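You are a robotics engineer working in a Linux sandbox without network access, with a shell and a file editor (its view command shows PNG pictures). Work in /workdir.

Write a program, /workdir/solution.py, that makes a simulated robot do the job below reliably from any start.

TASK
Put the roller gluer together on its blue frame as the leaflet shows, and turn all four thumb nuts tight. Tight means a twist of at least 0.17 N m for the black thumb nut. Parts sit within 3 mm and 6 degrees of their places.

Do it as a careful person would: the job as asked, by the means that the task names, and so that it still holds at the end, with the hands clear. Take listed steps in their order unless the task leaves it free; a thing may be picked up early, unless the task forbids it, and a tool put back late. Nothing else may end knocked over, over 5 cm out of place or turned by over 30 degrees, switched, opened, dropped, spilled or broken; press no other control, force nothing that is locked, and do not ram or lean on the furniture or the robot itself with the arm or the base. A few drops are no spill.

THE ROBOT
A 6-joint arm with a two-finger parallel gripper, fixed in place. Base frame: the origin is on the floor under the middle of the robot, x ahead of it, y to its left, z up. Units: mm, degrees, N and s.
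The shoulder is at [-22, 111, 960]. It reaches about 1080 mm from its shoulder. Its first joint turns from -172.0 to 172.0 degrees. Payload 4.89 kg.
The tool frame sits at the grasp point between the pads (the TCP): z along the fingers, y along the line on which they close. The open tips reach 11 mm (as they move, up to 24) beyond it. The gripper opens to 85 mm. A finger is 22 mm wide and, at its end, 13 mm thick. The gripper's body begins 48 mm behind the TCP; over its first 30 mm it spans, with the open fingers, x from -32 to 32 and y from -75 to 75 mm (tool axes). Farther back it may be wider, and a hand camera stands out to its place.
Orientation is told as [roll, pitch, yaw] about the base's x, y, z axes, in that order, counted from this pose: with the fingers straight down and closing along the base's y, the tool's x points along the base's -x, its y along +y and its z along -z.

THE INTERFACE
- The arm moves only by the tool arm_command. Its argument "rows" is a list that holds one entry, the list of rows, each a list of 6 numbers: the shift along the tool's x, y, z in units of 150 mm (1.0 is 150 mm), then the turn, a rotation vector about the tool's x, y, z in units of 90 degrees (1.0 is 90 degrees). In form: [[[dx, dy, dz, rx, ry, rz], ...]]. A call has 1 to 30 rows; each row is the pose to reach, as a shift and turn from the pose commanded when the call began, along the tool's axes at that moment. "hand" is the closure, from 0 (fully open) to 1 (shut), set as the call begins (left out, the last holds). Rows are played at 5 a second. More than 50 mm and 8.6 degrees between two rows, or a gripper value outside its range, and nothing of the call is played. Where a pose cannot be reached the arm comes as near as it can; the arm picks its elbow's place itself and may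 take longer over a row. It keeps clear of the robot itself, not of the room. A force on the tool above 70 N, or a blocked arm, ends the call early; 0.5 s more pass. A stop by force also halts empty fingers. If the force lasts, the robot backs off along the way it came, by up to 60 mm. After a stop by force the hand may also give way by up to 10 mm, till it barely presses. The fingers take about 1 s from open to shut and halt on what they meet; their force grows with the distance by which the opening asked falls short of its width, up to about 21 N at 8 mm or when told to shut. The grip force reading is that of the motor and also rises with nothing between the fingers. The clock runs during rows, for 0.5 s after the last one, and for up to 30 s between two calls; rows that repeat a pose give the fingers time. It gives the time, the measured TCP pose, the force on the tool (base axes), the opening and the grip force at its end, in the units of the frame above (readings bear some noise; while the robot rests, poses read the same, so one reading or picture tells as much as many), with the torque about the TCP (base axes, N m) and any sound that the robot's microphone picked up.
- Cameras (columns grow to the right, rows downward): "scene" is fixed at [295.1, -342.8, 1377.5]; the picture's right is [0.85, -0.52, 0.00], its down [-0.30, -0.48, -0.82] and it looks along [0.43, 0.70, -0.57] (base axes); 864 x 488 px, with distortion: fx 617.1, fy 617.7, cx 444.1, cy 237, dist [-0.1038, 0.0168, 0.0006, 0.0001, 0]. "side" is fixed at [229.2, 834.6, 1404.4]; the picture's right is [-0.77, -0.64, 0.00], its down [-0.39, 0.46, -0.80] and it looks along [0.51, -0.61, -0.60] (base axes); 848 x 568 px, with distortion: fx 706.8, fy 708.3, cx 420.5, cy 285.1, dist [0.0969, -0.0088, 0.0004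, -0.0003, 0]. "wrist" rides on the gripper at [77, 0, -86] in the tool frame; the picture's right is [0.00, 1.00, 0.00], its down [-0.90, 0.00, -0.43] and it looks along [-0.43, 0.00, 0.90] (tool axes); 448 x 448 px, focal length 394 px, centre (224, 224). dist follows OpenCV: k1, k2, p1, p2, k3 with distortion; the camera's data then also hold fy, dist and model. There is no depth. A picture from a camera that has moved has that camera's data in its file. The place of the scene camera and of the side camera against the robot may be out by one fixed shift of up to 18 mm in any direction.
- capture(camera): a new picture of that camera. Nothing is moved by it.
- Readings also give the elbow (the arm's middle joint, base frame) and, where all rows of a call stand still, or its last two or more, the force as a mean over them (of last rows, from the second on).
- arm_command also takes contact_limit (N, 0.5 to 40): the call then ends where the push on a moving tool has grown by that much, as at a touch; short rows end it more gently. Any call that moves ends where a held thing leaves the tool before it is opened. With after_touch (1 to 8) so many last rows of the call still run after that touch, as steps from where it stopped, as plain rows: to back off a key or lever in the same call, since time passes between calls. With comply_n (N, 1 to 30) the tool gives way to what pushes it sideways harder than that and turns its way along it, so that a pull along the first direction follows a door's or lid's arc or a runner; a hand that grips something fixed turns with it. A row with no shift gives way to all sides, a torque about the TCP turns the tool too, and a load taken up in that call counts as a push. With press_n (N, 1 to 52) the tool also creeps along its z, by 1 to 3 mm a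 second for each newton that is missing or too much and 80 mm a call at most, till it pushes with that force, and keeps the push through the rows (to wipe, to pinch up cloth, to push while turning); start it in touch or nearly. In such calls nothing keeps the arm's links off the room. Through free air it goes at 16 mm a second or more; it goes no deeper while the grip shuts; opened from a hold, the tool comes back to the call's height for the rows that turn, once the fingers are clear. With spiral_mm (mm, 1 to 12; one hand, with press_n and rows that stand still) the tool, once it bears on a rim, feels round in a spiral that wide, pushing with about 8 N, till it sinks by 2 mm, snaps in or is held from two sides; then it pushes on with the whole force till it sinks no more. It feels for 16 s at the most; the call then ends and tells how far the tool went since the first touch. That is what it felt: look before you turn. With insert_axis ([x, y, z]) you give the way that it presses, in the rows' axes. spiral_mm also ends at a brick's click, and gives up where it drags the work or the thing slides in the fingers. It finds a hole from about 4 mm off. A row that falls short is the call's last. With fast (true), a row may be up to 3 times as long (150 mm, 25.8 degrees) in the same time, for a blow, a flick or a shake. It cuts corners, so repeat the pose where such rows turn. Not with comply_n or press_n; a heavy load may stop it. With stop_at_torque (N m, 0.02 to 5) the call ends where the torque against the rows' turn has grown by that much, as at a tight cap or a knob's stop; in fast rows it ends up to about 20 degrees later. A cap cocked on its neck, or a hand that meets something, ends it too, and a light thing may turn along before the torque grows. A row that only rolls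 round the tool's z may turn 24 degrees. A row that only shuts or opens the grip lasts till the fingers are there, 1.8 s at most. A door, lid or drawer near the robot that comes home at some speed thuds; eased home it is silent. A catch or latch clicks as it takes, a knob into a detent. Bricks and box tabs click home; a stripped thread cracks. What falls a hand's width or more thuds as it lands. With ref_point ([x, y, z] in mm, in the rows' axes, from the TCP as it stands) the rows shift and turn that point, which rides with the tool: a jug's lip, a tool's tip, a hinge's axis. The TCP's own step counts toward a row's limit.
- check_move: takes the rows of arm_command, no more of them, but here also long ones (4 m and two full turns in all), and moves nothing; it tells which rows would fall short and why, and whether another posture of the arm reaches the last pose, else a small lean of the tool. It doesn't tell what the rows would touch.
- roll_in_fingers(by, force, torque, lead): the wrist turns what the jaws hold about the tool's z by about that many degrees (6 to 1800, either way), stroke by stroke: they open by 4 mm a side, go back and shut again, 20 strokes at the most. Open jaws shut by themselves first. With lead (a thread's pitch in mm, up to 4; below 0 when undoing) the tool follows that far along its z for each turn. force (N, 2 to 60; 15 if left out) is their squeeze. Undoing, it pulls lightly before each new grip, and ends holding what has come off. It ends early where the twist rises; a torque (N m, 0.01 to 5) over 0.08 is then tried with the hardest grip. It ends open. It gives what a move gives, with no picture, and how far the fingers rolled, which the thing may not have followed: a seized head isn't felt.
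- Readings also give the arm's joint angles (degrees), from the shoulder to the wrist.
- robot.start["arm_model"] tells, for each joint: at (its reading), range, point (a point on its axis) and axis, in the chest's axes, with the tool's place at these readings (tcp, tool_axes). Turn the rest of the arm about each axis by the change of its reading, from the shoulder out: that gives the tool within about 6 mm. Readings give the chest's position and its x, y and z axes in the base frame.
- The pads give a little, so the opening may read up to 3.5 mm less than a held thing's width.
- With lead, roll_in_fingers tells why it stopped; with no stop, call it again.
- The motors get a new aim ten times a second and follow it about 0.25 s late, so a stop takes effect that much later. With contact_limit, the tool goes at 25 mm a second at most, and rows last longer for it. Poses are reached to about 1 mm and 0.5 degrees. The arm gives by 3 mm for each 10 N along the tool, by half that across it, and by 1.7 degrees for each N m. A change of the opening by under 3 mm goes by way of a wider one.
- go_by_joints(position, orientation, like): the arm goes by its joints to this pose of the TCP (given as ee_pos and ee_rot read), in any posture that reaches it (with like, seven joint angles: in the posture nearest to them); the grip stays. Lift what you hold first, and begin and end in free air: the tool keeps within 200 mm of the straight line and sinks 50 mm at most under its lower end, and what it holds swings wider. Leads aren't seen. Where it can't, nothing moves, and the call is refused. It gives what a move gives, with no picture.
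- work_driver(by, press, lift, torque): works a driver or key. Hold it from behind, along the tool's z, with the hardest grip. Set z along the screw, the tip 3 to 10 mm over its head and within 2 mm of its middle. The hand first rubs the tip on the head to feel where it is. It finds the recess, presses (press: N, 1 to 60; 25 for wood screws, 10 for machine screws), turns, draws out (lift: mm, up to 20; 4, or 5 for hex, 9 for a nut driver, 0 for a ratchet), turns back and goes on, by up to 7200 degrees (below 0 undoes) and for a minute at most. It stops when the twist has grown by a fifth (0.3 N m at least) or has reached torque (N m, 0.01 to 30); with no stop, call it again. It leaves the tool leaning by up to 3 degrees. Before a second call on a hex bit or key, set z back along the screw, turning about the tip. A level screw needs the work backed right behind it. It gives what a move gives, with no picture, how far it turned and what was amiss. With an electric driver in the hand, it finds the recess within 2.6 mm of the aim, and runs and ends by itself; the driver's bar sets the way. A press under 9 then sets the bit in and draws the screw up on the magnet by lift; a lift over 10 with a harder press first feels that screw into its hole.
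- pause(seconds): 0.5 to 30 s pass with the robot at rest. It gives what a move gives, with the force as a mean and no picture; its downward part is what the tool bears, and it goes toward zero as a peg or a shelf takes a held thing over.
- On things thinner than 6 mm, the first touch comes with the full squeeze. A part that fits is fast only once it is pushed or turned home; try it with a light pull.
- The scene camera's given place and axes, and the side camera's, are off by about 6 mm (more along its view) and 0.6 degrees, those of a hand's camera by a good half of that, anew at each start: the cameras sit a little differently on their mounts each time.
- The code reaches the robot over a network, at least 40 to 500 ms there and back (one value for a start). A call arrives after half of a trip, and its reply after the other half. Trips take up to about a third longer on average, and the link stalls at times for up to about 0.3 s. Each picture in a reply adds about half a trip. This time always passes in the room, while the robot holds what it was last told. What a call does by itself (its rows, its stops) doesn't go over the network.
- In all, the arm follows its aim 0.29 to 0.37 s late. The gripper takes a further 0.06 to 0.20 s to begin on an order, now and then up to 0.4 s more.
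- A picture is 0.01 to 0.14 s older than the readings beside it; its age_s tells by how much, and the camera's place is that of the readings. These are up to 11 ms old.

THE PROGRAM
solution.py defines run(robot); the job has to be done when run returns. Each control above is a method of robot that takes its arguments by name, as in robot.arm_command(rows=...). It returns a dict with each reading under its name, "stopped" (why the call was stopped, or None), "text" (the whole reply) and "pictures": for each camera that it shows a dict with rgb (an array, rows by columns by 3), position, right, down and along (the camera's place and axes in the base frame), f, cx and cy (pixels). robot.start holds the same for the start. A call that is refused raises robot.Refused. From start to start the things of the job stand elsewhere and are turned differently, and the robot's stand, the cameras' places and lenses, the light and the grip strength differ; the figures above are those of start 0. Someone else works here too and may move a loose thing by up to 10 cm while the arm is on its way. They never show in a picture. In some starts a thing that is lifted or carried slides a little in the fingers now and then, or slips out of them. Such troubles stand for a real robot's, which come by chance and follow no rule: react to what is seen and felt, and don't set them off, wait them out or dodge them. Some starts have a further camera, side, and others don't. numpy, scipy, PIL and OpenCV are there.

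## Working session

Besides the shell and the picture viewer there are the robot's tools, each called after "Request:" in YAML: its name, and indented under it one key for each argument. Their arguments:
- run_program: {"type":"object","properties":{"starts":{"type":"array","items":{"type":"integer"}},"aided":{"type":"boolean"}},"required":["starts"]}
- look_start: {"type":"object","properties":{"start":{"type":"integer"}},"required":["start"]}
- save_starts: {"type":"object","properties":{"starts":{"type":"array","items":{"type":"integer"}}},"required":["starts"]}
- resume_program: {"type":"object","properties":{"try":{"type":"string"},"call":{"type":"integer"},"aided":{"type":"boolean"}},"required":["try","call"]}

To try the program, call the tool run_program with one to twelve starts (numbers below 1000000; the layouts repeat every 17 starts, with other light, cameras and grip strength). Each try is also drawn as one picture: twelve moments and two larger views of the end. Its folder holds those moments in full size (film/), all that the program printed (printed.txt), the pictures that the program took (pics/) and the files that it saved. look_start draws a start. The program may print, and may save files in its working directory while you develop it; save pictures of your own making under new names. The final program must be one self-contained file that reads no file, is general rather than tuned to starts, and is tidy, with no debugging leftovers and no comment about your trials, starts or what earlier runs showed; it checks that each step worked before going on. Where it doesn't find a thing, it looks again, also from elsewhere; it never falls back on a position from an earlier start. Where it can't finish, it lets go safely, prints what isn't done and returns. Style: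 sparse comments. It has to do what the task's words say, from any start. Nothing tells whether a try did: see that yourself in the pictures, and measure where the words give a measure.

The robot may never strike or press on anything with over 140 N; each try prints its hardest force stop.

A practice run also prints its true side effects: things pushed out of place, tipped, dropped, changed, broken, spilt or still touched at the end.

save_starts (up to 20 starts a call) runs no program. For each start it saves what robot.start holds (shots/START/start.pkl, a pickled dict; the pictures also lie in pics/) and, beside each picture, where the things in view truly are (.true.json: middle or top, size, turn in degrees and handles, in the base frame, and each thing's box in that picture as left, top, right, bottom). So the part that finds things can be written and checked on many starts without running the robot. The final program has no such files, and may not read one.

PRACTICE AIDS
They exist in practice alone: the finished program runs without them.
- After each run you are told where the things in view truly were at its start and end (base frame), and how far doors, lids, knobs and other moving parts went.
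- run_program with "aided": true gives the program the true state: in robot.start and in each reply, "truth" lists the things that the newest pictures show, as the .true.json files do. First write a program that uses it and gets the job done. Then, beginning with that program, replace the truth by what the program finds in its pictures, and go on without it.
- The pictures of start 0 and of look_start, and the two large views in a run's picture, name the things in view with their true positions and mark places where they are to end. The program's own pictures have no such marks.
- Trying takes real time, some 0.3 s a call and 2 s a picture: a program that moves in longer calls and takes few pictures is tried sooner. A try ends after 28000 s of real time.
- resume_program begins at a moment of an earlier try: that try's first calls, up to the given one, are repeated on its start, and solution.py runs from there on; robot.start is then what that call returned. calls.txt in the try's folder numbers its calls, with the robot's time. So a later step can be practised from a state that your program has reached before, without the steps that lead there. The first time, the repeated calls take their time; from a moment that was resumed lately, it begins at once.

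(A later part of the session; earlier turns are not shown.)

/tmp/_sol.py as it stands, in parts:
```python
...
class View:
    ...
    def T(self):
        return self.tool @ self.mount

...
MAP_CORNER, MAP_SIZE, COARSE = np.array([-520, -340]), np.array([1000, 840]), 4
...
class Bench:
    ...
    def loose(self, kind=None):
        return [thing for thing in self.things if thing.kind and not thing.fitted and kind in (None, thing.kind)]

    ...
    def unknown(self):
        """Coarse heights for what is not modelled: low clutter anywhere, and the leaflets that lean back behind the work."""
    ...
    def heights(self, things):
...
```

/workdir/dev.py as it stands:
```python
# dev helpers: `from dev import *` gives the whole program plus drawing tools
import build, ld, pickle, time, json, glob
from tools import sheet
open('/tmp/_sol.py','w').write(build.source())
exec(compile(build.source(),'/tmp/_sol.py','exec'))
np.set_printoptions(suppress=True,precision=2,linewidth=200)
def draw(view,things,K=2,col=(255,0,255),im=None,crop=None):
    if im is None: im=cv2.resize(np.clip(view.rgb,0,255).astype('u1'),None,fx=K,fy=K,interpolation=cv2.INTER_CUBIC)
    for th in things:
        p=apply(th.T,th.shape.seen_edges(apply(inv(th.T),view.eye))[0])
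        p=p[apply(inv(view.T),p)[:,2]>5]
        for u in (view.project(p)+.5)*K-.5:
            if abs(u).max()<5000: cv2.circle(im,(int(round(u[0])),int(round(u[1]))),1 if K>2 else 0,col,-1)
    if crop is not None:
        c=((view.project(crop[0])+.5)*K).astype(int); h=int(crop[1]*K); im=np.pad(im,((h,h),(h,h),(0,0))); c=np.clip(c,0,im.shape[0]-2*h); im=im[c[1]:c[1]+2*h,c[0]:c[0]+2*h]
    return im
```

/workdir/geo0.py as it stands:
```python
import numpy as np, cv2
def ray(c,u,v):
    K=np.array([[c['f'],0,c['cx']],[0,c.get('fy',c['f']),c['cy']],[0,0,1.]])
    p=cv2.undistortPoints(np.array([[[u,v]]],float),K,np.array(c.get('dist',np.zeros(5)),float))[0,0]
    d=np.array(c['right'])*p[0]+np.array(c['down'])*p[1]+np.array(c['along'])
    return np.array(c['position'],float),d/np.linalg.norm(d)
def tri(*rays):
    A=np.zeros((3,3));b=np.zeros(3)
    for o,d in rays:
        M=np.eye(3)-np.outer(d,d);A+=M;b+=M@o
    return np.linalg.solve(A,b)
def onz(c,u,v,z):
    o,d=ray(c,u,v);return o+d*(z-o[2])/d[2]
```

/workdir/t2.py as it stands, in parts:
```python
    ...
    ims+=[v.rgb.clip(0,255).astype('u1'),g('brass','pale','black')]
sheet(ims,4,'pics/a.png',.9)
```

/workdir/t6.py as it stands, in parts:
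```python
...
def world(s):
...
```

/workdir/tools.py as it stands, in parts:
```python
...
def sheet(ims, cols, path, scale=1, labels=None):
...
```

```bash
cd /workdir && cat src/e_world.py src/f_plan.py && cat t4.py t6.py
```

```text
# ---------------------------------------------------------------- the bench, in the frame's axes

ON_BENCH = leeway((3, 3, 0), (0, 0, 5))
MAP_CORNER, MAP_SIZE, COARSE = np.array([-520, -340]), np.array([1000, 840]), 4


def lookup(grid, p, cell=1):
    i = np.clip(np.rint((p[..., :2] - MAP_CORNER) / cell).astype(int), 0, np.array(grid.shape) - 1)
    return grid[i[..., 0], i[..., 1]]


def grown(grid, by):
    return cv2.dilate(grid, cv2.getStructuringElement(cv2.MORPH_ELLIPSE, (2 * by + 1, 2 * by + 1)))


def levelled(kind, T):
    """The same pose of a round part, spun on its axis so that its y is level."""
    if kind.spin is None or abs(T[2, :3] @ kind.spin) > 0.999:
        return T
    axis = T[:3, :3] @ kind.spin
    y = unit(np.cross(Z, axis))
    return pose(T[:3, 3], np.column_stack([axis, y, np.cross(axis, y)] if kind.spin is X else [np.cross(y, axis), y, axis]))


class Sighting:
    """A pose of a part fitted to views, and how well it fits."""

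    def __init__(self, kind, T, views, spread, others, reaches=(4, 3, 2, 1.5)):
        views = [view for view in views if view.shows(apply(T, kind.shape.skin[::7]), others).mean() > 0.15]
        self.T, self.colour, self.edges, self.evidence, self.share, self.ground = T, 0, 0, -1e9, 0, 0
        if not views:
            return
        T, found, count = refine(kind.shape, T, views, spread, others, reaches)
        self.T, self.edges, self.evidence = T, found / max(count, 20), found - 1.8 * (count - found)
        stencils = [Stencil(view, kind.shape, T, others) for view in views]
        self.colour, self.share = colour_score(stencils, T[None])[0], max(s.share for s in stencils)
        self.ground = np.concatenate([s.ground(T, others) for s in stencils] + [[0]]).mean()

    @property
    def merit(self):
        return self.colour + self.edges + min(self.ground, 0.6) / 2

    @property
    def sound(self):
        return self.colour > 0.35 and self.edges > 0.55 and self.merit > 1.5


class Bench:
    def __init__(self):
        self.things = [Thing(FRAME, np.eye(4))]
        axes = [np.arange(a, a + n, COARSE) for a, n in zip(MAP_CORNER, MAP_SIZE)]
        self.cells = np.stack(np.meshgrid(*axes, [0], indexing="ij"), -1)[:, :, 0].astype(float)
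        self.bare, self.covered = np.zeros((2, *self.cells.shape[:2]), bool)

    def others(self, *things):
        return [thing for thing in self.things if thing not in things]

    def loose(self, kind=None):
        return [thing for thing in self.things if thing.kind and not thing.fitted and kind in (None, thing.kind)]

    def chart(self, view):
        """Notes where the view shows bare bench, and where something that is not known."""
        cells = self.cells.reshape(-1, 3)
        shown = np.flatnonzero(view.shows(cells, self.things))
        u, v = np.rint(view.project(cells[shown])).astype(int).T
        bare = view.likeness[0, v, u] > 0.5
        self.bare.flat[shown[bare]] = self.covered.flat[shown[~bare]] = True

    def unknown(self):
        """Coarse heights for what is not modelled: low clutter anywhere, and the leaflets that lean back behind the work."""
        clutter = cv2.morphologyEx((self.covered & ~self.bare).astype(np.uint8), cv2.MORPH_OPEN, np.ones((3, 3)))
        behind = self.cells[..., 1]
        bare = cv2.morphologyEx(self.bare.astype(np.uint8), cv2.MORPH_OPEN, np.ones((3, 3))) > 0
        foot = np.where(bare, behind, -1e3).max(1)
        known = (foot > 200) & ((behind > foot[:, None]) & (clutter > 0)).any(1)
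        usual = np.median(foot[known]) if known.any() else 1e3
        foot = np.where(known, foot, np.maximum(foot, usual))
        return np.maximum(18 * clutter, np.clip(1.8 * (behind - foot[:, None]), 0, 290)).astype(np.float32)

    def heights(self, things):
        grid = np.repeat(np.repeat(self.unknown(), COARSE, 0), COARSE, 1)
        for thing in things:
            lo, patch = thing.relief()
            i, j = lo - MAP_CORNER
            if min(i, j) >= 0:
                window = grid[i:i + patch.shape[0], j:j + patch.shape[1]]
                np.maximum(window, patch[:window.shape[0], :window.shape[1]], out=window)
        return grid

    def guesses(self, kind, place, view, others, tumbled):
        poses = []
        for rest in kind.rests if tumbled else kind.rests[:1]:
            upright = abs(rest[2, 2]) > 0.9
            for yaw in range(0, 360 if kind is GLUE_ROLLER or not upright else 1 if kind.spin is Z else 180, 15):
                T = kind.resting(turn(Z, yaw) @ rest, 0, 0)
                poses.append(pose(view.at_height(view.project(place), T[2, 3]), T[:3, :3]))
        return scan(kind.shape, view, poses, 0.6 * kind.radius, others)

    def identify(self, kind, guesses, views, others, tumbled):
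        """The best fit that can be had from these guesses."""
        shape, (top, T) = kind.shape, guesses[0]
        views = sorted(views, key=lambda v: norm(v.eye - T[:3, 3]) / (0.01 + v.shows(apply(T, shape.skin[::7]), others).mean() ** 2))[:3]
        found = []
        for score, T in guesses[:10 if tumbled else 4]:
            if score < 0.6 * top or found and max(s.merit for s in found) > 1.95 and not tumbled:
                break
            found.append(Sighting(kind, search(shape, T, views, ON_BENCH, others, 1)[0], views, ON_BENCH, others))
            if tumbled or kind.spin is X:
                ray = np.r_[unit(views[0].eye - T[:3, 3]) * 12, 0, 0, 0]
                spread = np.column_stack([leeway(3, (0, 10, 6) if kind.spin is X else 12, T[:3, :3]), ray])
                T = search(shape, nudged(T, ray), views, spread, others, 4)[0]
                found.append(Sighting(kind, T, views, spread / 2, others))
        best = max(found, key=lambda s: s.merit)
        flips = [turn(axis, 180) for axis in ((X, Y, Z) if tumbled else (Z,) if kind is FEED else ())]
        rivals = [Sighting(kind, best.T @ pose(R=R), views, leeway((2, 2, 1), 1), others)
                  for R in flips if not any(np.allclose(R, S) for S in kind.same)]
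        return max([best] + [s for s in rivals if s.colour > best.colour - 0.1], key=lambda s: s.evidence)

    def find(self, kind, views, tumbled=False, but=None):
        """Yields sightings of parts of this kind that are not yet known, the likeliest first."""
        def new(p, view):
            alike = [t for t in self.others(but)[1:] if any(s.paint == kind.paint for s in t.shape.solids)]
            return view.shows(p + [(0, 0, 0), (5, 0, 0), (-5, 0, 0), (0, 5, 0), (0, -5, 0)], alike).mean() > 0.5

        height, leads = kind.resting(np.eye(3), 0, 0)[2, 3], []
        spots = sorted(((*spot, view) for view in views for spot in blobs(view, kind.paint, kind.radius, height)), key=lambda s: -s[0])
        for contrast, p, view in spots:
            if len(leads) < 12 and contrast > 0.25 * spots[0][0] and sum(norm(p - q) < 20 for _, q, _ in leads) < 2 and new(p, view):
                leads.append((self.guesses(kind, p, view, self.others(but), tumbled), p, view))
        for guesses, p, view in sorted(leads, key=lambda lead: -lead[0][0][0])[:2 * kind.count + 3]:
            if guesses[0][0] > 0.2 and new(p, view):
                seen = self.identify(kind, guesses, views, self.others(but), tumbled)
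                if seen.sound:
                    yield seen

    def stock(self, views):
        """Adds the parts that the views show, up to the number in the kit."""
        for kind in KINDS:
            missing = kind.count - sum(thing.kind is kind for thing in self.things)
            found = []
            for seen in self.find(kind, views) if missing else ():
                found.append((seen.merit, Thing(kind.shape, levelled(kind, seen.T), kind)))
                self.things.append(found[-1][1])
                if sum(merit > 1.9 for merit, _ in found) >= missing:
                    break
            for _, thing in sorted(found, key=lambda item: -item[0])[missing:]:
                self.things.remove(thing)


# ---------------------------------------------------------------- planning grips

Grasp = collections.namedtuple("Grasp", "cost G width")
Plan = collections.namedtuple("Plan", "cost grasp tool opening")


def tilt(T):
    return angle(T[:3, 2], -Z)


def backed(T, by):
    return shifted(T, -by * T[:3, 2])


@functools.lru_cache(None)
def grasps(kind):
    """Poses G of the tool in the part's axes, with a cost that prefers a broad hold near the part's middle."""
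    found = []
    spins = [np.eye(3)] if kind.spin is None else [turn(kind.spin, a) for a in range(-90, 90, 15)]
    for rank, (middle, closing, width, half) in enumerate(kind.grips):
        patch = np.stack(np.meshgrid(*(np.linspace(-h, h, 1 + int(h)) for h in half)), -1).reshape(-1, 3)
        for degrees in range(0, 360, 15):
            z = turn(closing, degrees) @ (-Z if closing is not Z else X)
            x = cross(closing, z)
            across, along = patch @ x, patch @ z
            for depth, aside in itertools.product((5, 8, 11, 14, 18, 24), (0, -6, 6, -12, 12, -24, 24)):
                tip = along.min() + depth
                touch = (np.abs(across - aside) < 11) & (along < tip - 1)
                if not touch.any() or abs(aside) > max(across.max() - 4, 0) or tip > along.max() + 14:
                    continue
                bite, breadth = tip - along[touch].min(), max(np.ptp(across[touch]), np.ptp(along[touch]))
                cost = 6 * rank + 0.4 * abs(aside) + 1.2 * max(11 - bite, 0) + 0.1 * max(depth - 14, 0) + 1.5 * max(9 - breadth, 0)
                G = pose(middle + aside * x + (tip - tip_reach(width)) * z, np.column_stack([x, closing, z]))
                found += [Grasp(cost, pose(R=S) @ G @ pose(R=flip), width) for S in spins for flip in (np.eye(3), turn(Z, 180))]
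    return found


def equals(kind):
    """The turns that leave the part looking the same."""
    spins = [np.eye(3)] if kind.spin is None else [turn(kind.spin, a) for a in range(0, 360, 15)]
    return [pose(R=S @ R) for R in kind.same for S in spins]


class Space:
    """Room for the arm among these things."""

    def __init__(self, arm, bench, things):
        self.arm, self.heights = arm, bench.heights(things)
        self.snug, self.easy = grown(self.heights, 2), grown(self.heights, 6)
        self.wide = grown(self.easy[::COARSE, ::COARSE].copy(), 10)

    def overlap(self, grid, T, points):
        p = apply(T, points)
        return (lookup(grid, p) - p[:, 2]).max()

    def arm_overlap(self, T):
        bones = self.arm.bones(T)
        return (lookup(self.wide, bones, COARSE) + 62 - bones[:, 2]).max()

    def cost(self, T, width, opening):
        """What it costs to hold something this wide at T and to open that far there; inf where there is no room."""
        if not self.arm.reaches(T):
            return np.inf
        hand, T = hand_shape(round(opening)).skin, backed(T, tip_reach(opening) - tip_reach(width))
        if any(self.overlap(self.snug, backed(T, by), hand) > -1.2 for by in ((0, 20, 45) if tilt(T) > 3 else (0,))):
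            return np.inf
        if self.arm_overlap(T) > 0:
            return np.inf
        return 3 * (self.overlap(self.easy, T, hand) > -1.2) + (abs(self.arm.roll(T)) / 110) ** 2 + 4 * (not self.arm.reaches(T, 30))

    def seat(self, step, grasp):
        """The best tool pose in which to let go of a part held so, as (cost, pose, height above its place), or None."""
        options = []
        for S in equals(step.kind):
            T = step.goal @ S @ grasp.G
            if tilt(T) < (8 if step.kind is NUT else 32):
                options.append((0.6 * tilt(T) + (abs(self.arm.roll(T)) / 110) ** 2 + 3 * (S[2, 2] < -0.9 and step.kind.spin is None), T))
        best = None
        for least, T in sorted(options, key=lambda option: option[0]):
            if best and best[0] <= least + 3:
                break
            opening = min(grasp.width + 6, 85)
            above = max(self.overlap(self.snug, T, hand_shape(round(opening)).skin) + 2.5, 0) if step.slide else 0
            cost = least + 0.5 * above + self.cost(shifted(T, above * Z), grasp.width, opening)
            if above <= step.slide and cost < (best[0] if best else np.inf):
                best = cost, shifted(T, above * Z), above
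        return best

    def pick(self, thing, outcome, shunned=()):
        """The best way to take hold of a thing; outcome gives what a grasp costs afterwards."""
        options = grasps(thing.kind)
        tools = thing.T @ np.array([grasp.G for grasp in options])
        tilts = np.degrees(np.arccos(np.clip(-tools[:, 2, 2], -1, 1)))
        least = np.array([grasp.cost for grasp in options]) + 0.25 * tilts + 20 * np.abs(tools[:, 2, 1])
        best = None
        for i in np.argsort(least, kind="stable"):
            if best and least[i] >= best.cost - 1:
                break
            if tilts[i] > 62 or not self.arm.reaches(tools[i]):
                continue
            grasp = options[i]
            extra = least[i] + sum(12 for T in shunned if gap(T, tools[i]) < (4, 0) and gap(T, tools[i])[1] < 20)
            for penalty, opening in ((0, min(grasp.width + 13, 85)), (2, min(grasp.width + 7, 85))):
                cost = extra + penalty + self.cost(tools[i], grasp.width, opening)
                if cost < (best.cost if best else np.inf):
                    cost += outcome(grasp)
                    if cost < (best.cost if best else np.inf):
                        best = Plan(cost, grasp, tools[i], opening)
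        return best


def rests_for(kind, grasp):
    """How a part held so could be stood on the bench, as (cost, turn), best first; upright and on its side come before upside down."""
    found = []
    for rest in kind.rests:
        for S in equals(kind) + ([] if abs(rest[2, 2]) > 0.5 else [pose(R=turn(Z, 180))]):
            R = rest @ S[:3, :3]
            lean = tilt(pose(R=R) @ grasp.G)
            if lean < 55:
                found.append((angle(rest[:, 2], Z) + 0.3 * lean + 30 * abs((R @ grasp.G[:3, 1])[2]), R))
    return sorted(found, key=lambda item: item[0])
from dev import *
import sys
def setup(s):
    sh=ld.shots(s); mount=GIVEN_MOUNT.copy(); V=[View(p,flat(0,0,-BENCH),mount,w) for n,p,T,w in sh]
    P=max(blobs(V[0],'blue',75,30),key=lambda b:b[0])[1]
    c=scan(FRAME,V[0],[flat(P[0],P[1],0,a)@flat(0,25,0) for a in range(0,360,15)],24)
    F,sc=search(FRAME,c[0][1],V[:5],leeway((5,5,3),(0,0,4)))
    F,su=calibrate(mount,F,V[:5],(8,6,4,3,2)); F,su=calibrate(mount,F,V,(4,3,2,2,1.5,1.5))
    for v in V: v.tool=inv(F)@v.tool
    B=Bench(); T,sc2=search(CRADLE,flat(-30,130,0),V,leeway((12,12,0),(0,0,4)),B.things); T,a,b=refine(CRADLE,T,V,ON_BENCH,B.things); B.things.append(Thing(CRADLE,T))
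    return B,V,flat(0,0,BENCH)@F,(sc,su,sc2,a/b)
if __name__=='__main__':
  K={k.name:k for k in KINDS}
  for s in eval(sys.argv[1]):
    t=time.time(); B,V,F,q=setup(s); t1=time.time(); B.stock(V); t2=time.time(); msg=[]
    for tr in ld.truth(s):
        k=K[tr['name']]; c=apply(inv(F),tr['centre']); cand=B.loose(k)
        if not cand: msg.append('MISSING '+k.name); continue
        th=min(cand,key=lambda x:norm(x.T[:3,3]-c)); e=norm(apply(th.T,(13.5*(k is GLUE_ROLLER),0,0))-c); per=360 if k in(GLUE_ROLLER,FEED) else 180
        ya=0 if k.spin is Z else (yaw_of((F@th.T)[:,0])-tr['yaw']+per/2)%per-per/2
        if e>2.5 or abs(ya)>3: msg.append(f'{k.name} off {e:.1f} yaw {ya:.0f}')
    S=[Sighting(th.kind,th.T,V,ON_BENCH,B.others(th),(1.5,)) for th in B.loose()]
    print(s,np.round(q,2),F[:3,3].round(1),len(B.loose()),msg,'worst',[(th.kind.paint,np.round([x.colour,x.edges,x.ground,x.share],2).tolist()) for x,th in sorted(zip(S,B.loose()),key=lambda a:a[0].merit)[:2]],round(t1-t,1),round(t2-t1,1),flush=True)
from t4 import *
import os
class Fake:
    def __init__(s,st): s.start=st
def world(s):
    f=f'/tmp/world{s}.pkl'
    if not os.path.exists(f):
        B,V,F,q=setup(s); B.stock(V)
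        for v in V: B.chart(v)
        pickle.dump((F,[(t.kind and t.kind.name,t.T) for t in B.things],B.bare,B.covered),open(f,'wb'))
    F,th,bare,cov=pickle.load(open(f,'rb')); B=Bench(); K={k.name:k for k in KINDS}; B.bare,B.covered=bare,cov
    B.things+=[Thing(K[n].shape if n else CRADLE,T,K.get(n)) for n,T in th[1:]]
    arm=Arm(Fake(ld.start(s))); arm.rebase(flat(0,0,-BENCH)@F); return arm,B
if __name__=='__main__':
  for s in eval(sys.argv[1]):
    arm,B=world(s); t=time.time(); msg=[]
    for st in STEPS:
        res=[]
        for th in B.loose(st.kind):
            sp=Space(arm,B,B.things); sp2=Space(arm,B,B.others(th))
            def outcome(g):
                r=sp2.seat(st,g)
                if r: return r[0]
                r=rests_for(st.kind,g); return 40+r[0][0] if r else np.inf
            p=sp.pick(th,outcome); res.append((p.cost if p else 999,p,th,p and sp2.seat(st,p.grasp)))
        c,p,th,se=min(res,key=lambda r:r[0])
        if not p: msg.append(f'{st.kind.name.split()[1]}:NONE')
        elif not se or tilt(p.tool)>5 or s==0: msg.append(f'{st.kind.name.split()[1]}:c{c:.0f} w{p.grasp.width:.0f} t{tilt(p.tool):.0f}'+(f' up{se[2]:.0f} z{se[1][2,3]:.0f}' if se else ' REGRASP'))
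        th.T,th.fitted=st.goal,True
    print(s,round(time.time()-t),' | '.join(msg),flush=True)
```

```bash
cd /workdir && sed -n '/^def run/,$p' solution.py | head -120; ls runs; ls pics | head -50; cat tools.py
```

```text
def run(robot):
    arm = Arm(robot); shots = []
    p = robot.start['pictures']['scene']; im = cv2.GaussianBlur(p['rgb'], (0, 0), 1).astype('f4') + 4
    r, g, b = np.log(im).transpose(2, 0, 1)
    m = ((b - r > .25) & (b - g > .03) & (g - r > .1)).astype('uint8')
    n, L, st, ce = cv2.connectedComponentsWithStats(cv2.morphologyEx(m, cv2.MORPH_CLOSE, np.ones((5, 5))))
    c = []
    for k in range(1, n):
        P = geo0.onz(p, *ce[k], 775); a = st[k, 4] * (norm(P - p['position']) / p['f']) ** 2 / 100
        c.append((abs(a - 175) + 300 * (not 450 < P[0] < 800) + 300 * (abs(P[1]) > 450), P))
    P = min(c, key=lambda x: x[0])[1]
    feed = [t for t in robot.start['truth'] if t['name'].startswith('silver')][0]['centre']
    F = flat(P[0], P[1], 740, 180 if feed[0] < P[0] - 100 else -90) @ flat(0, 30, 0)
    def view(name, target, dist, lean, roll, hand=0):
        for extra in range(0, 60, 4):
            e = unit((target - arm.shoulder) * [1, 1, 0])
            z = turn(np.cross(e, Z), lean + extra) @ -Z if roll == 0 else -Z
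            T = arm.rolled(target + [0, 0, 200], z, roll)
            if roll: T[:3, :3] = T[:3, :3] @ turn(Y, -lean - extra)
            C = T @ MOUNT; T = shifted(T, target - C[:3, 2] * dist - C[:3, 3])
            if arm.reaches(T, 15): break
        else: return print('no', name)
        ok = arm.move(T, 45, rest=2, hand=hand)
        shots.append((name, robot.capture(camera='wrist')['pictures']['wrist'], arm.tool, arm.width))
        if not ok: print(name, arm.text)
    view('first', apply(F, (0, -30, 30)), 350, -15, 0)
    for k, (roll, lean, dist, hand) in enumerate(((1, 5, 250, .4), (95, 10, 270, .6), (160, -15, 300, .4), (-95, 10, 270, .6))):
        view(f'cal{k}', apply(F, (0, -25, 55)), dist, lean, roll, hand)
    for k, (x, y) in enumerate(((200, -30), (200, 170), (0, 190), (-210, 190), (-210, -30))):
        view(f'sur{k}', apply(F, (x, y, 0)), 370, -18, 0)
    pickle.dump(shots, open('shots.pkl', 'wb'))
002_start1
003_start0
004_start0
005_start0
007_start0
009_start0
010_start0
011_start1
011_start2
011_start3
011_start4
011_start5
011_start6
011_start7
011_start8
011_start9
012_start0
012_start10
012_start11
012_start12
012_start13
012_start14
012_start15
012_start16
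a.png
all_scene0.png
all_scene1.png
all_scene2.png
all_side0.png
all_side1.png
all_side2.png
b.png
frame.png
leaf.png
sv.png
import pickle, numpy as np, cv2
from PIL import Image
def sheet(ims, cols, path, scale=1, labels=None):
    h=max(i.shape[0] for i in ims); w=max(i.shape[1] for i in ims)
    h,w=int(h*scale),int(w*scale)
    rows=(len(ims)+cols-1)//cols
    W=np.zeros((rows*h,cols*w,3),np.uint8)
    for k,i in enumerate(ims):
        i=cv2.resize(np.ascontiguousarray(i),(int(i.shape[1]*scale),int(i.shape[0]*scale)),interpolation=cv2.INTER_CUBIC if scale>1 else cv2.INTER_AREA)
        if labels: cv2.putText(i,str(labels[k]),(3,14),0,.5,(255,255,0),1)
        W[k//cols*h:k//cols*h+i.shape[0],k%cols*w:k%cols*w+i.shape[1]]=i
    Image.fromarray(W).save(path)
```

View /workdir/start0/pics/000_scene.png

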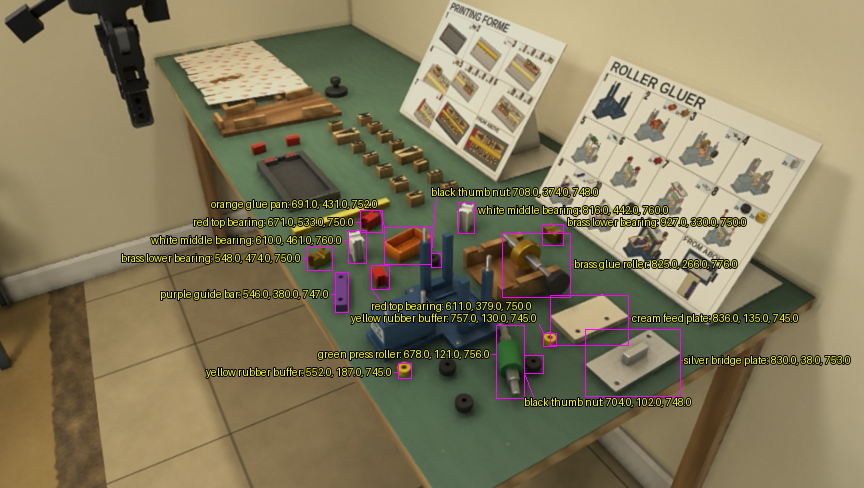

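View /workdir/start0/pics/000_side.png

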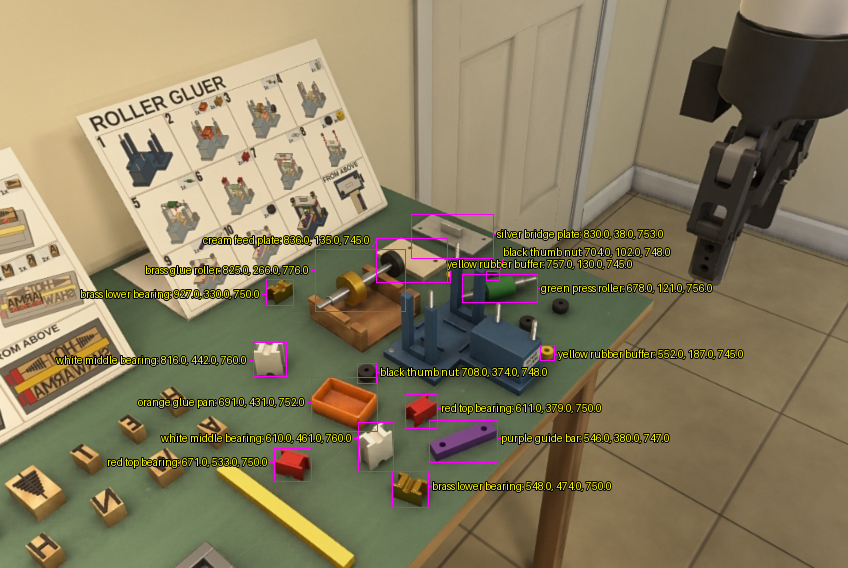

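View /workdir/pics/leaf.png

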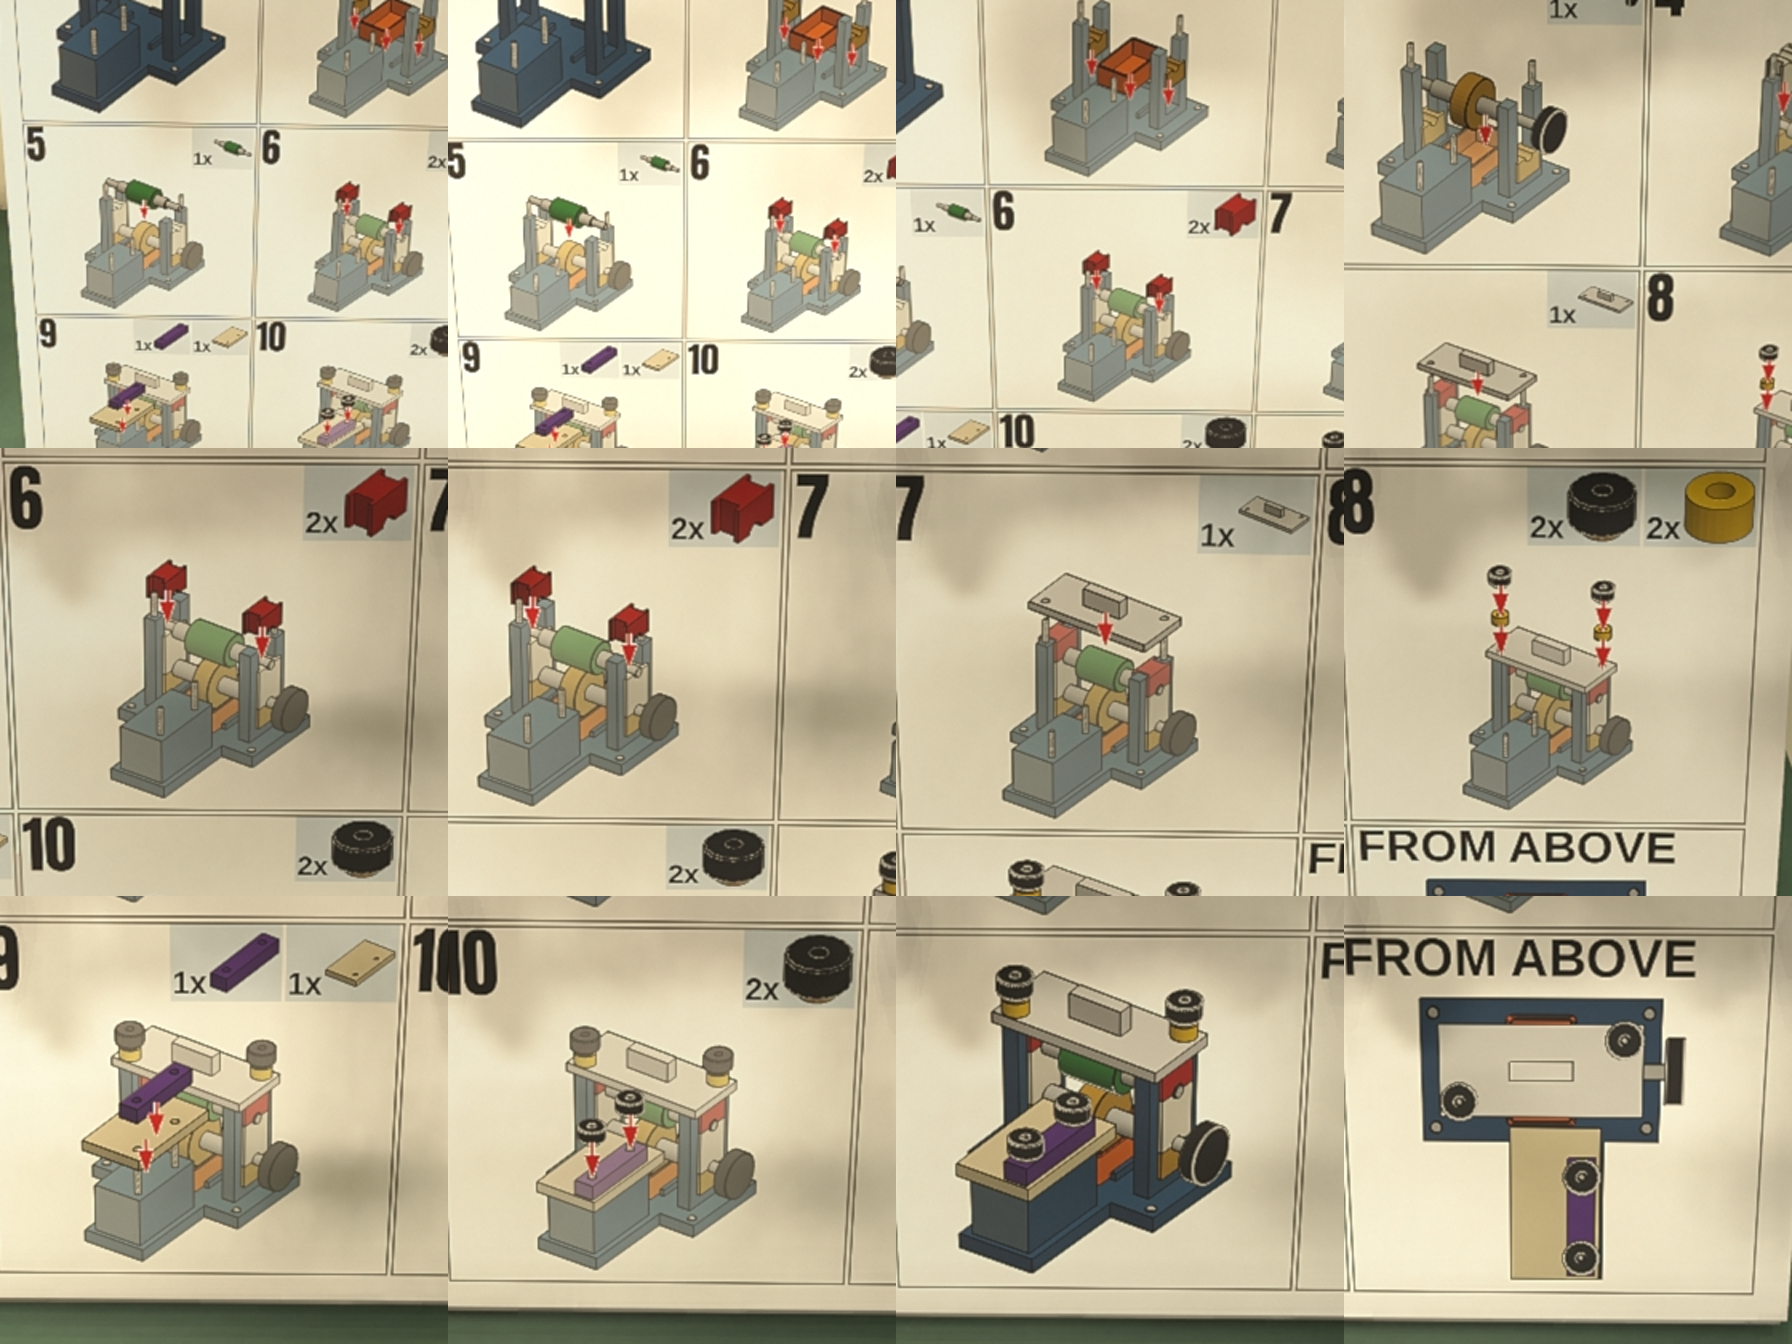

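```bash
cd /workdir && cat > t7.py <<'E'
from t6 import *
ims=[]
for s in eval(sys.argv[1]):
    arm,B=world(s); H=B.heights(B.things); U=np.repeat(np.repeat(B.unknown(),4,0),4,1)
    im=np.zeros(H.shape+(3,),np.uint8); im[...,1]=np.clip(40+H*2.5*(H>0),0,255); im[...,0]=np.clip(U*3,0,255); im[...,2]=40*np.repeat(np.repeat(B.bare,4,0),4,1)
    im=np.ascontiguousarray(im.transpose(1,0,2)[::-1])
    def px(p): return (int(p[0]-MAP_CORNER[0]),int(MAP_SIZE[1]-(p[1]-MAP_CORNER[1])))
    cv2.circle(im,px(arm.shoulder),920,(255,255,0),1)
    for t in B.loose(): cv2.putText(im,t.kind.name.split()[1][:3],px(t.T[:3,3]+[8,8,0]),0,.45,(255,255,255),1)
    ims.append(im[100:700,120:900])
sheet(ims,3,'pics/a.png',.72,labels=list(eval(sys.argv[1])))
E
OMP_NUM_THREADS=1 python t7.py "[0,2,6,7,9,10,11,12,13]"
```

```text
(no output)
```

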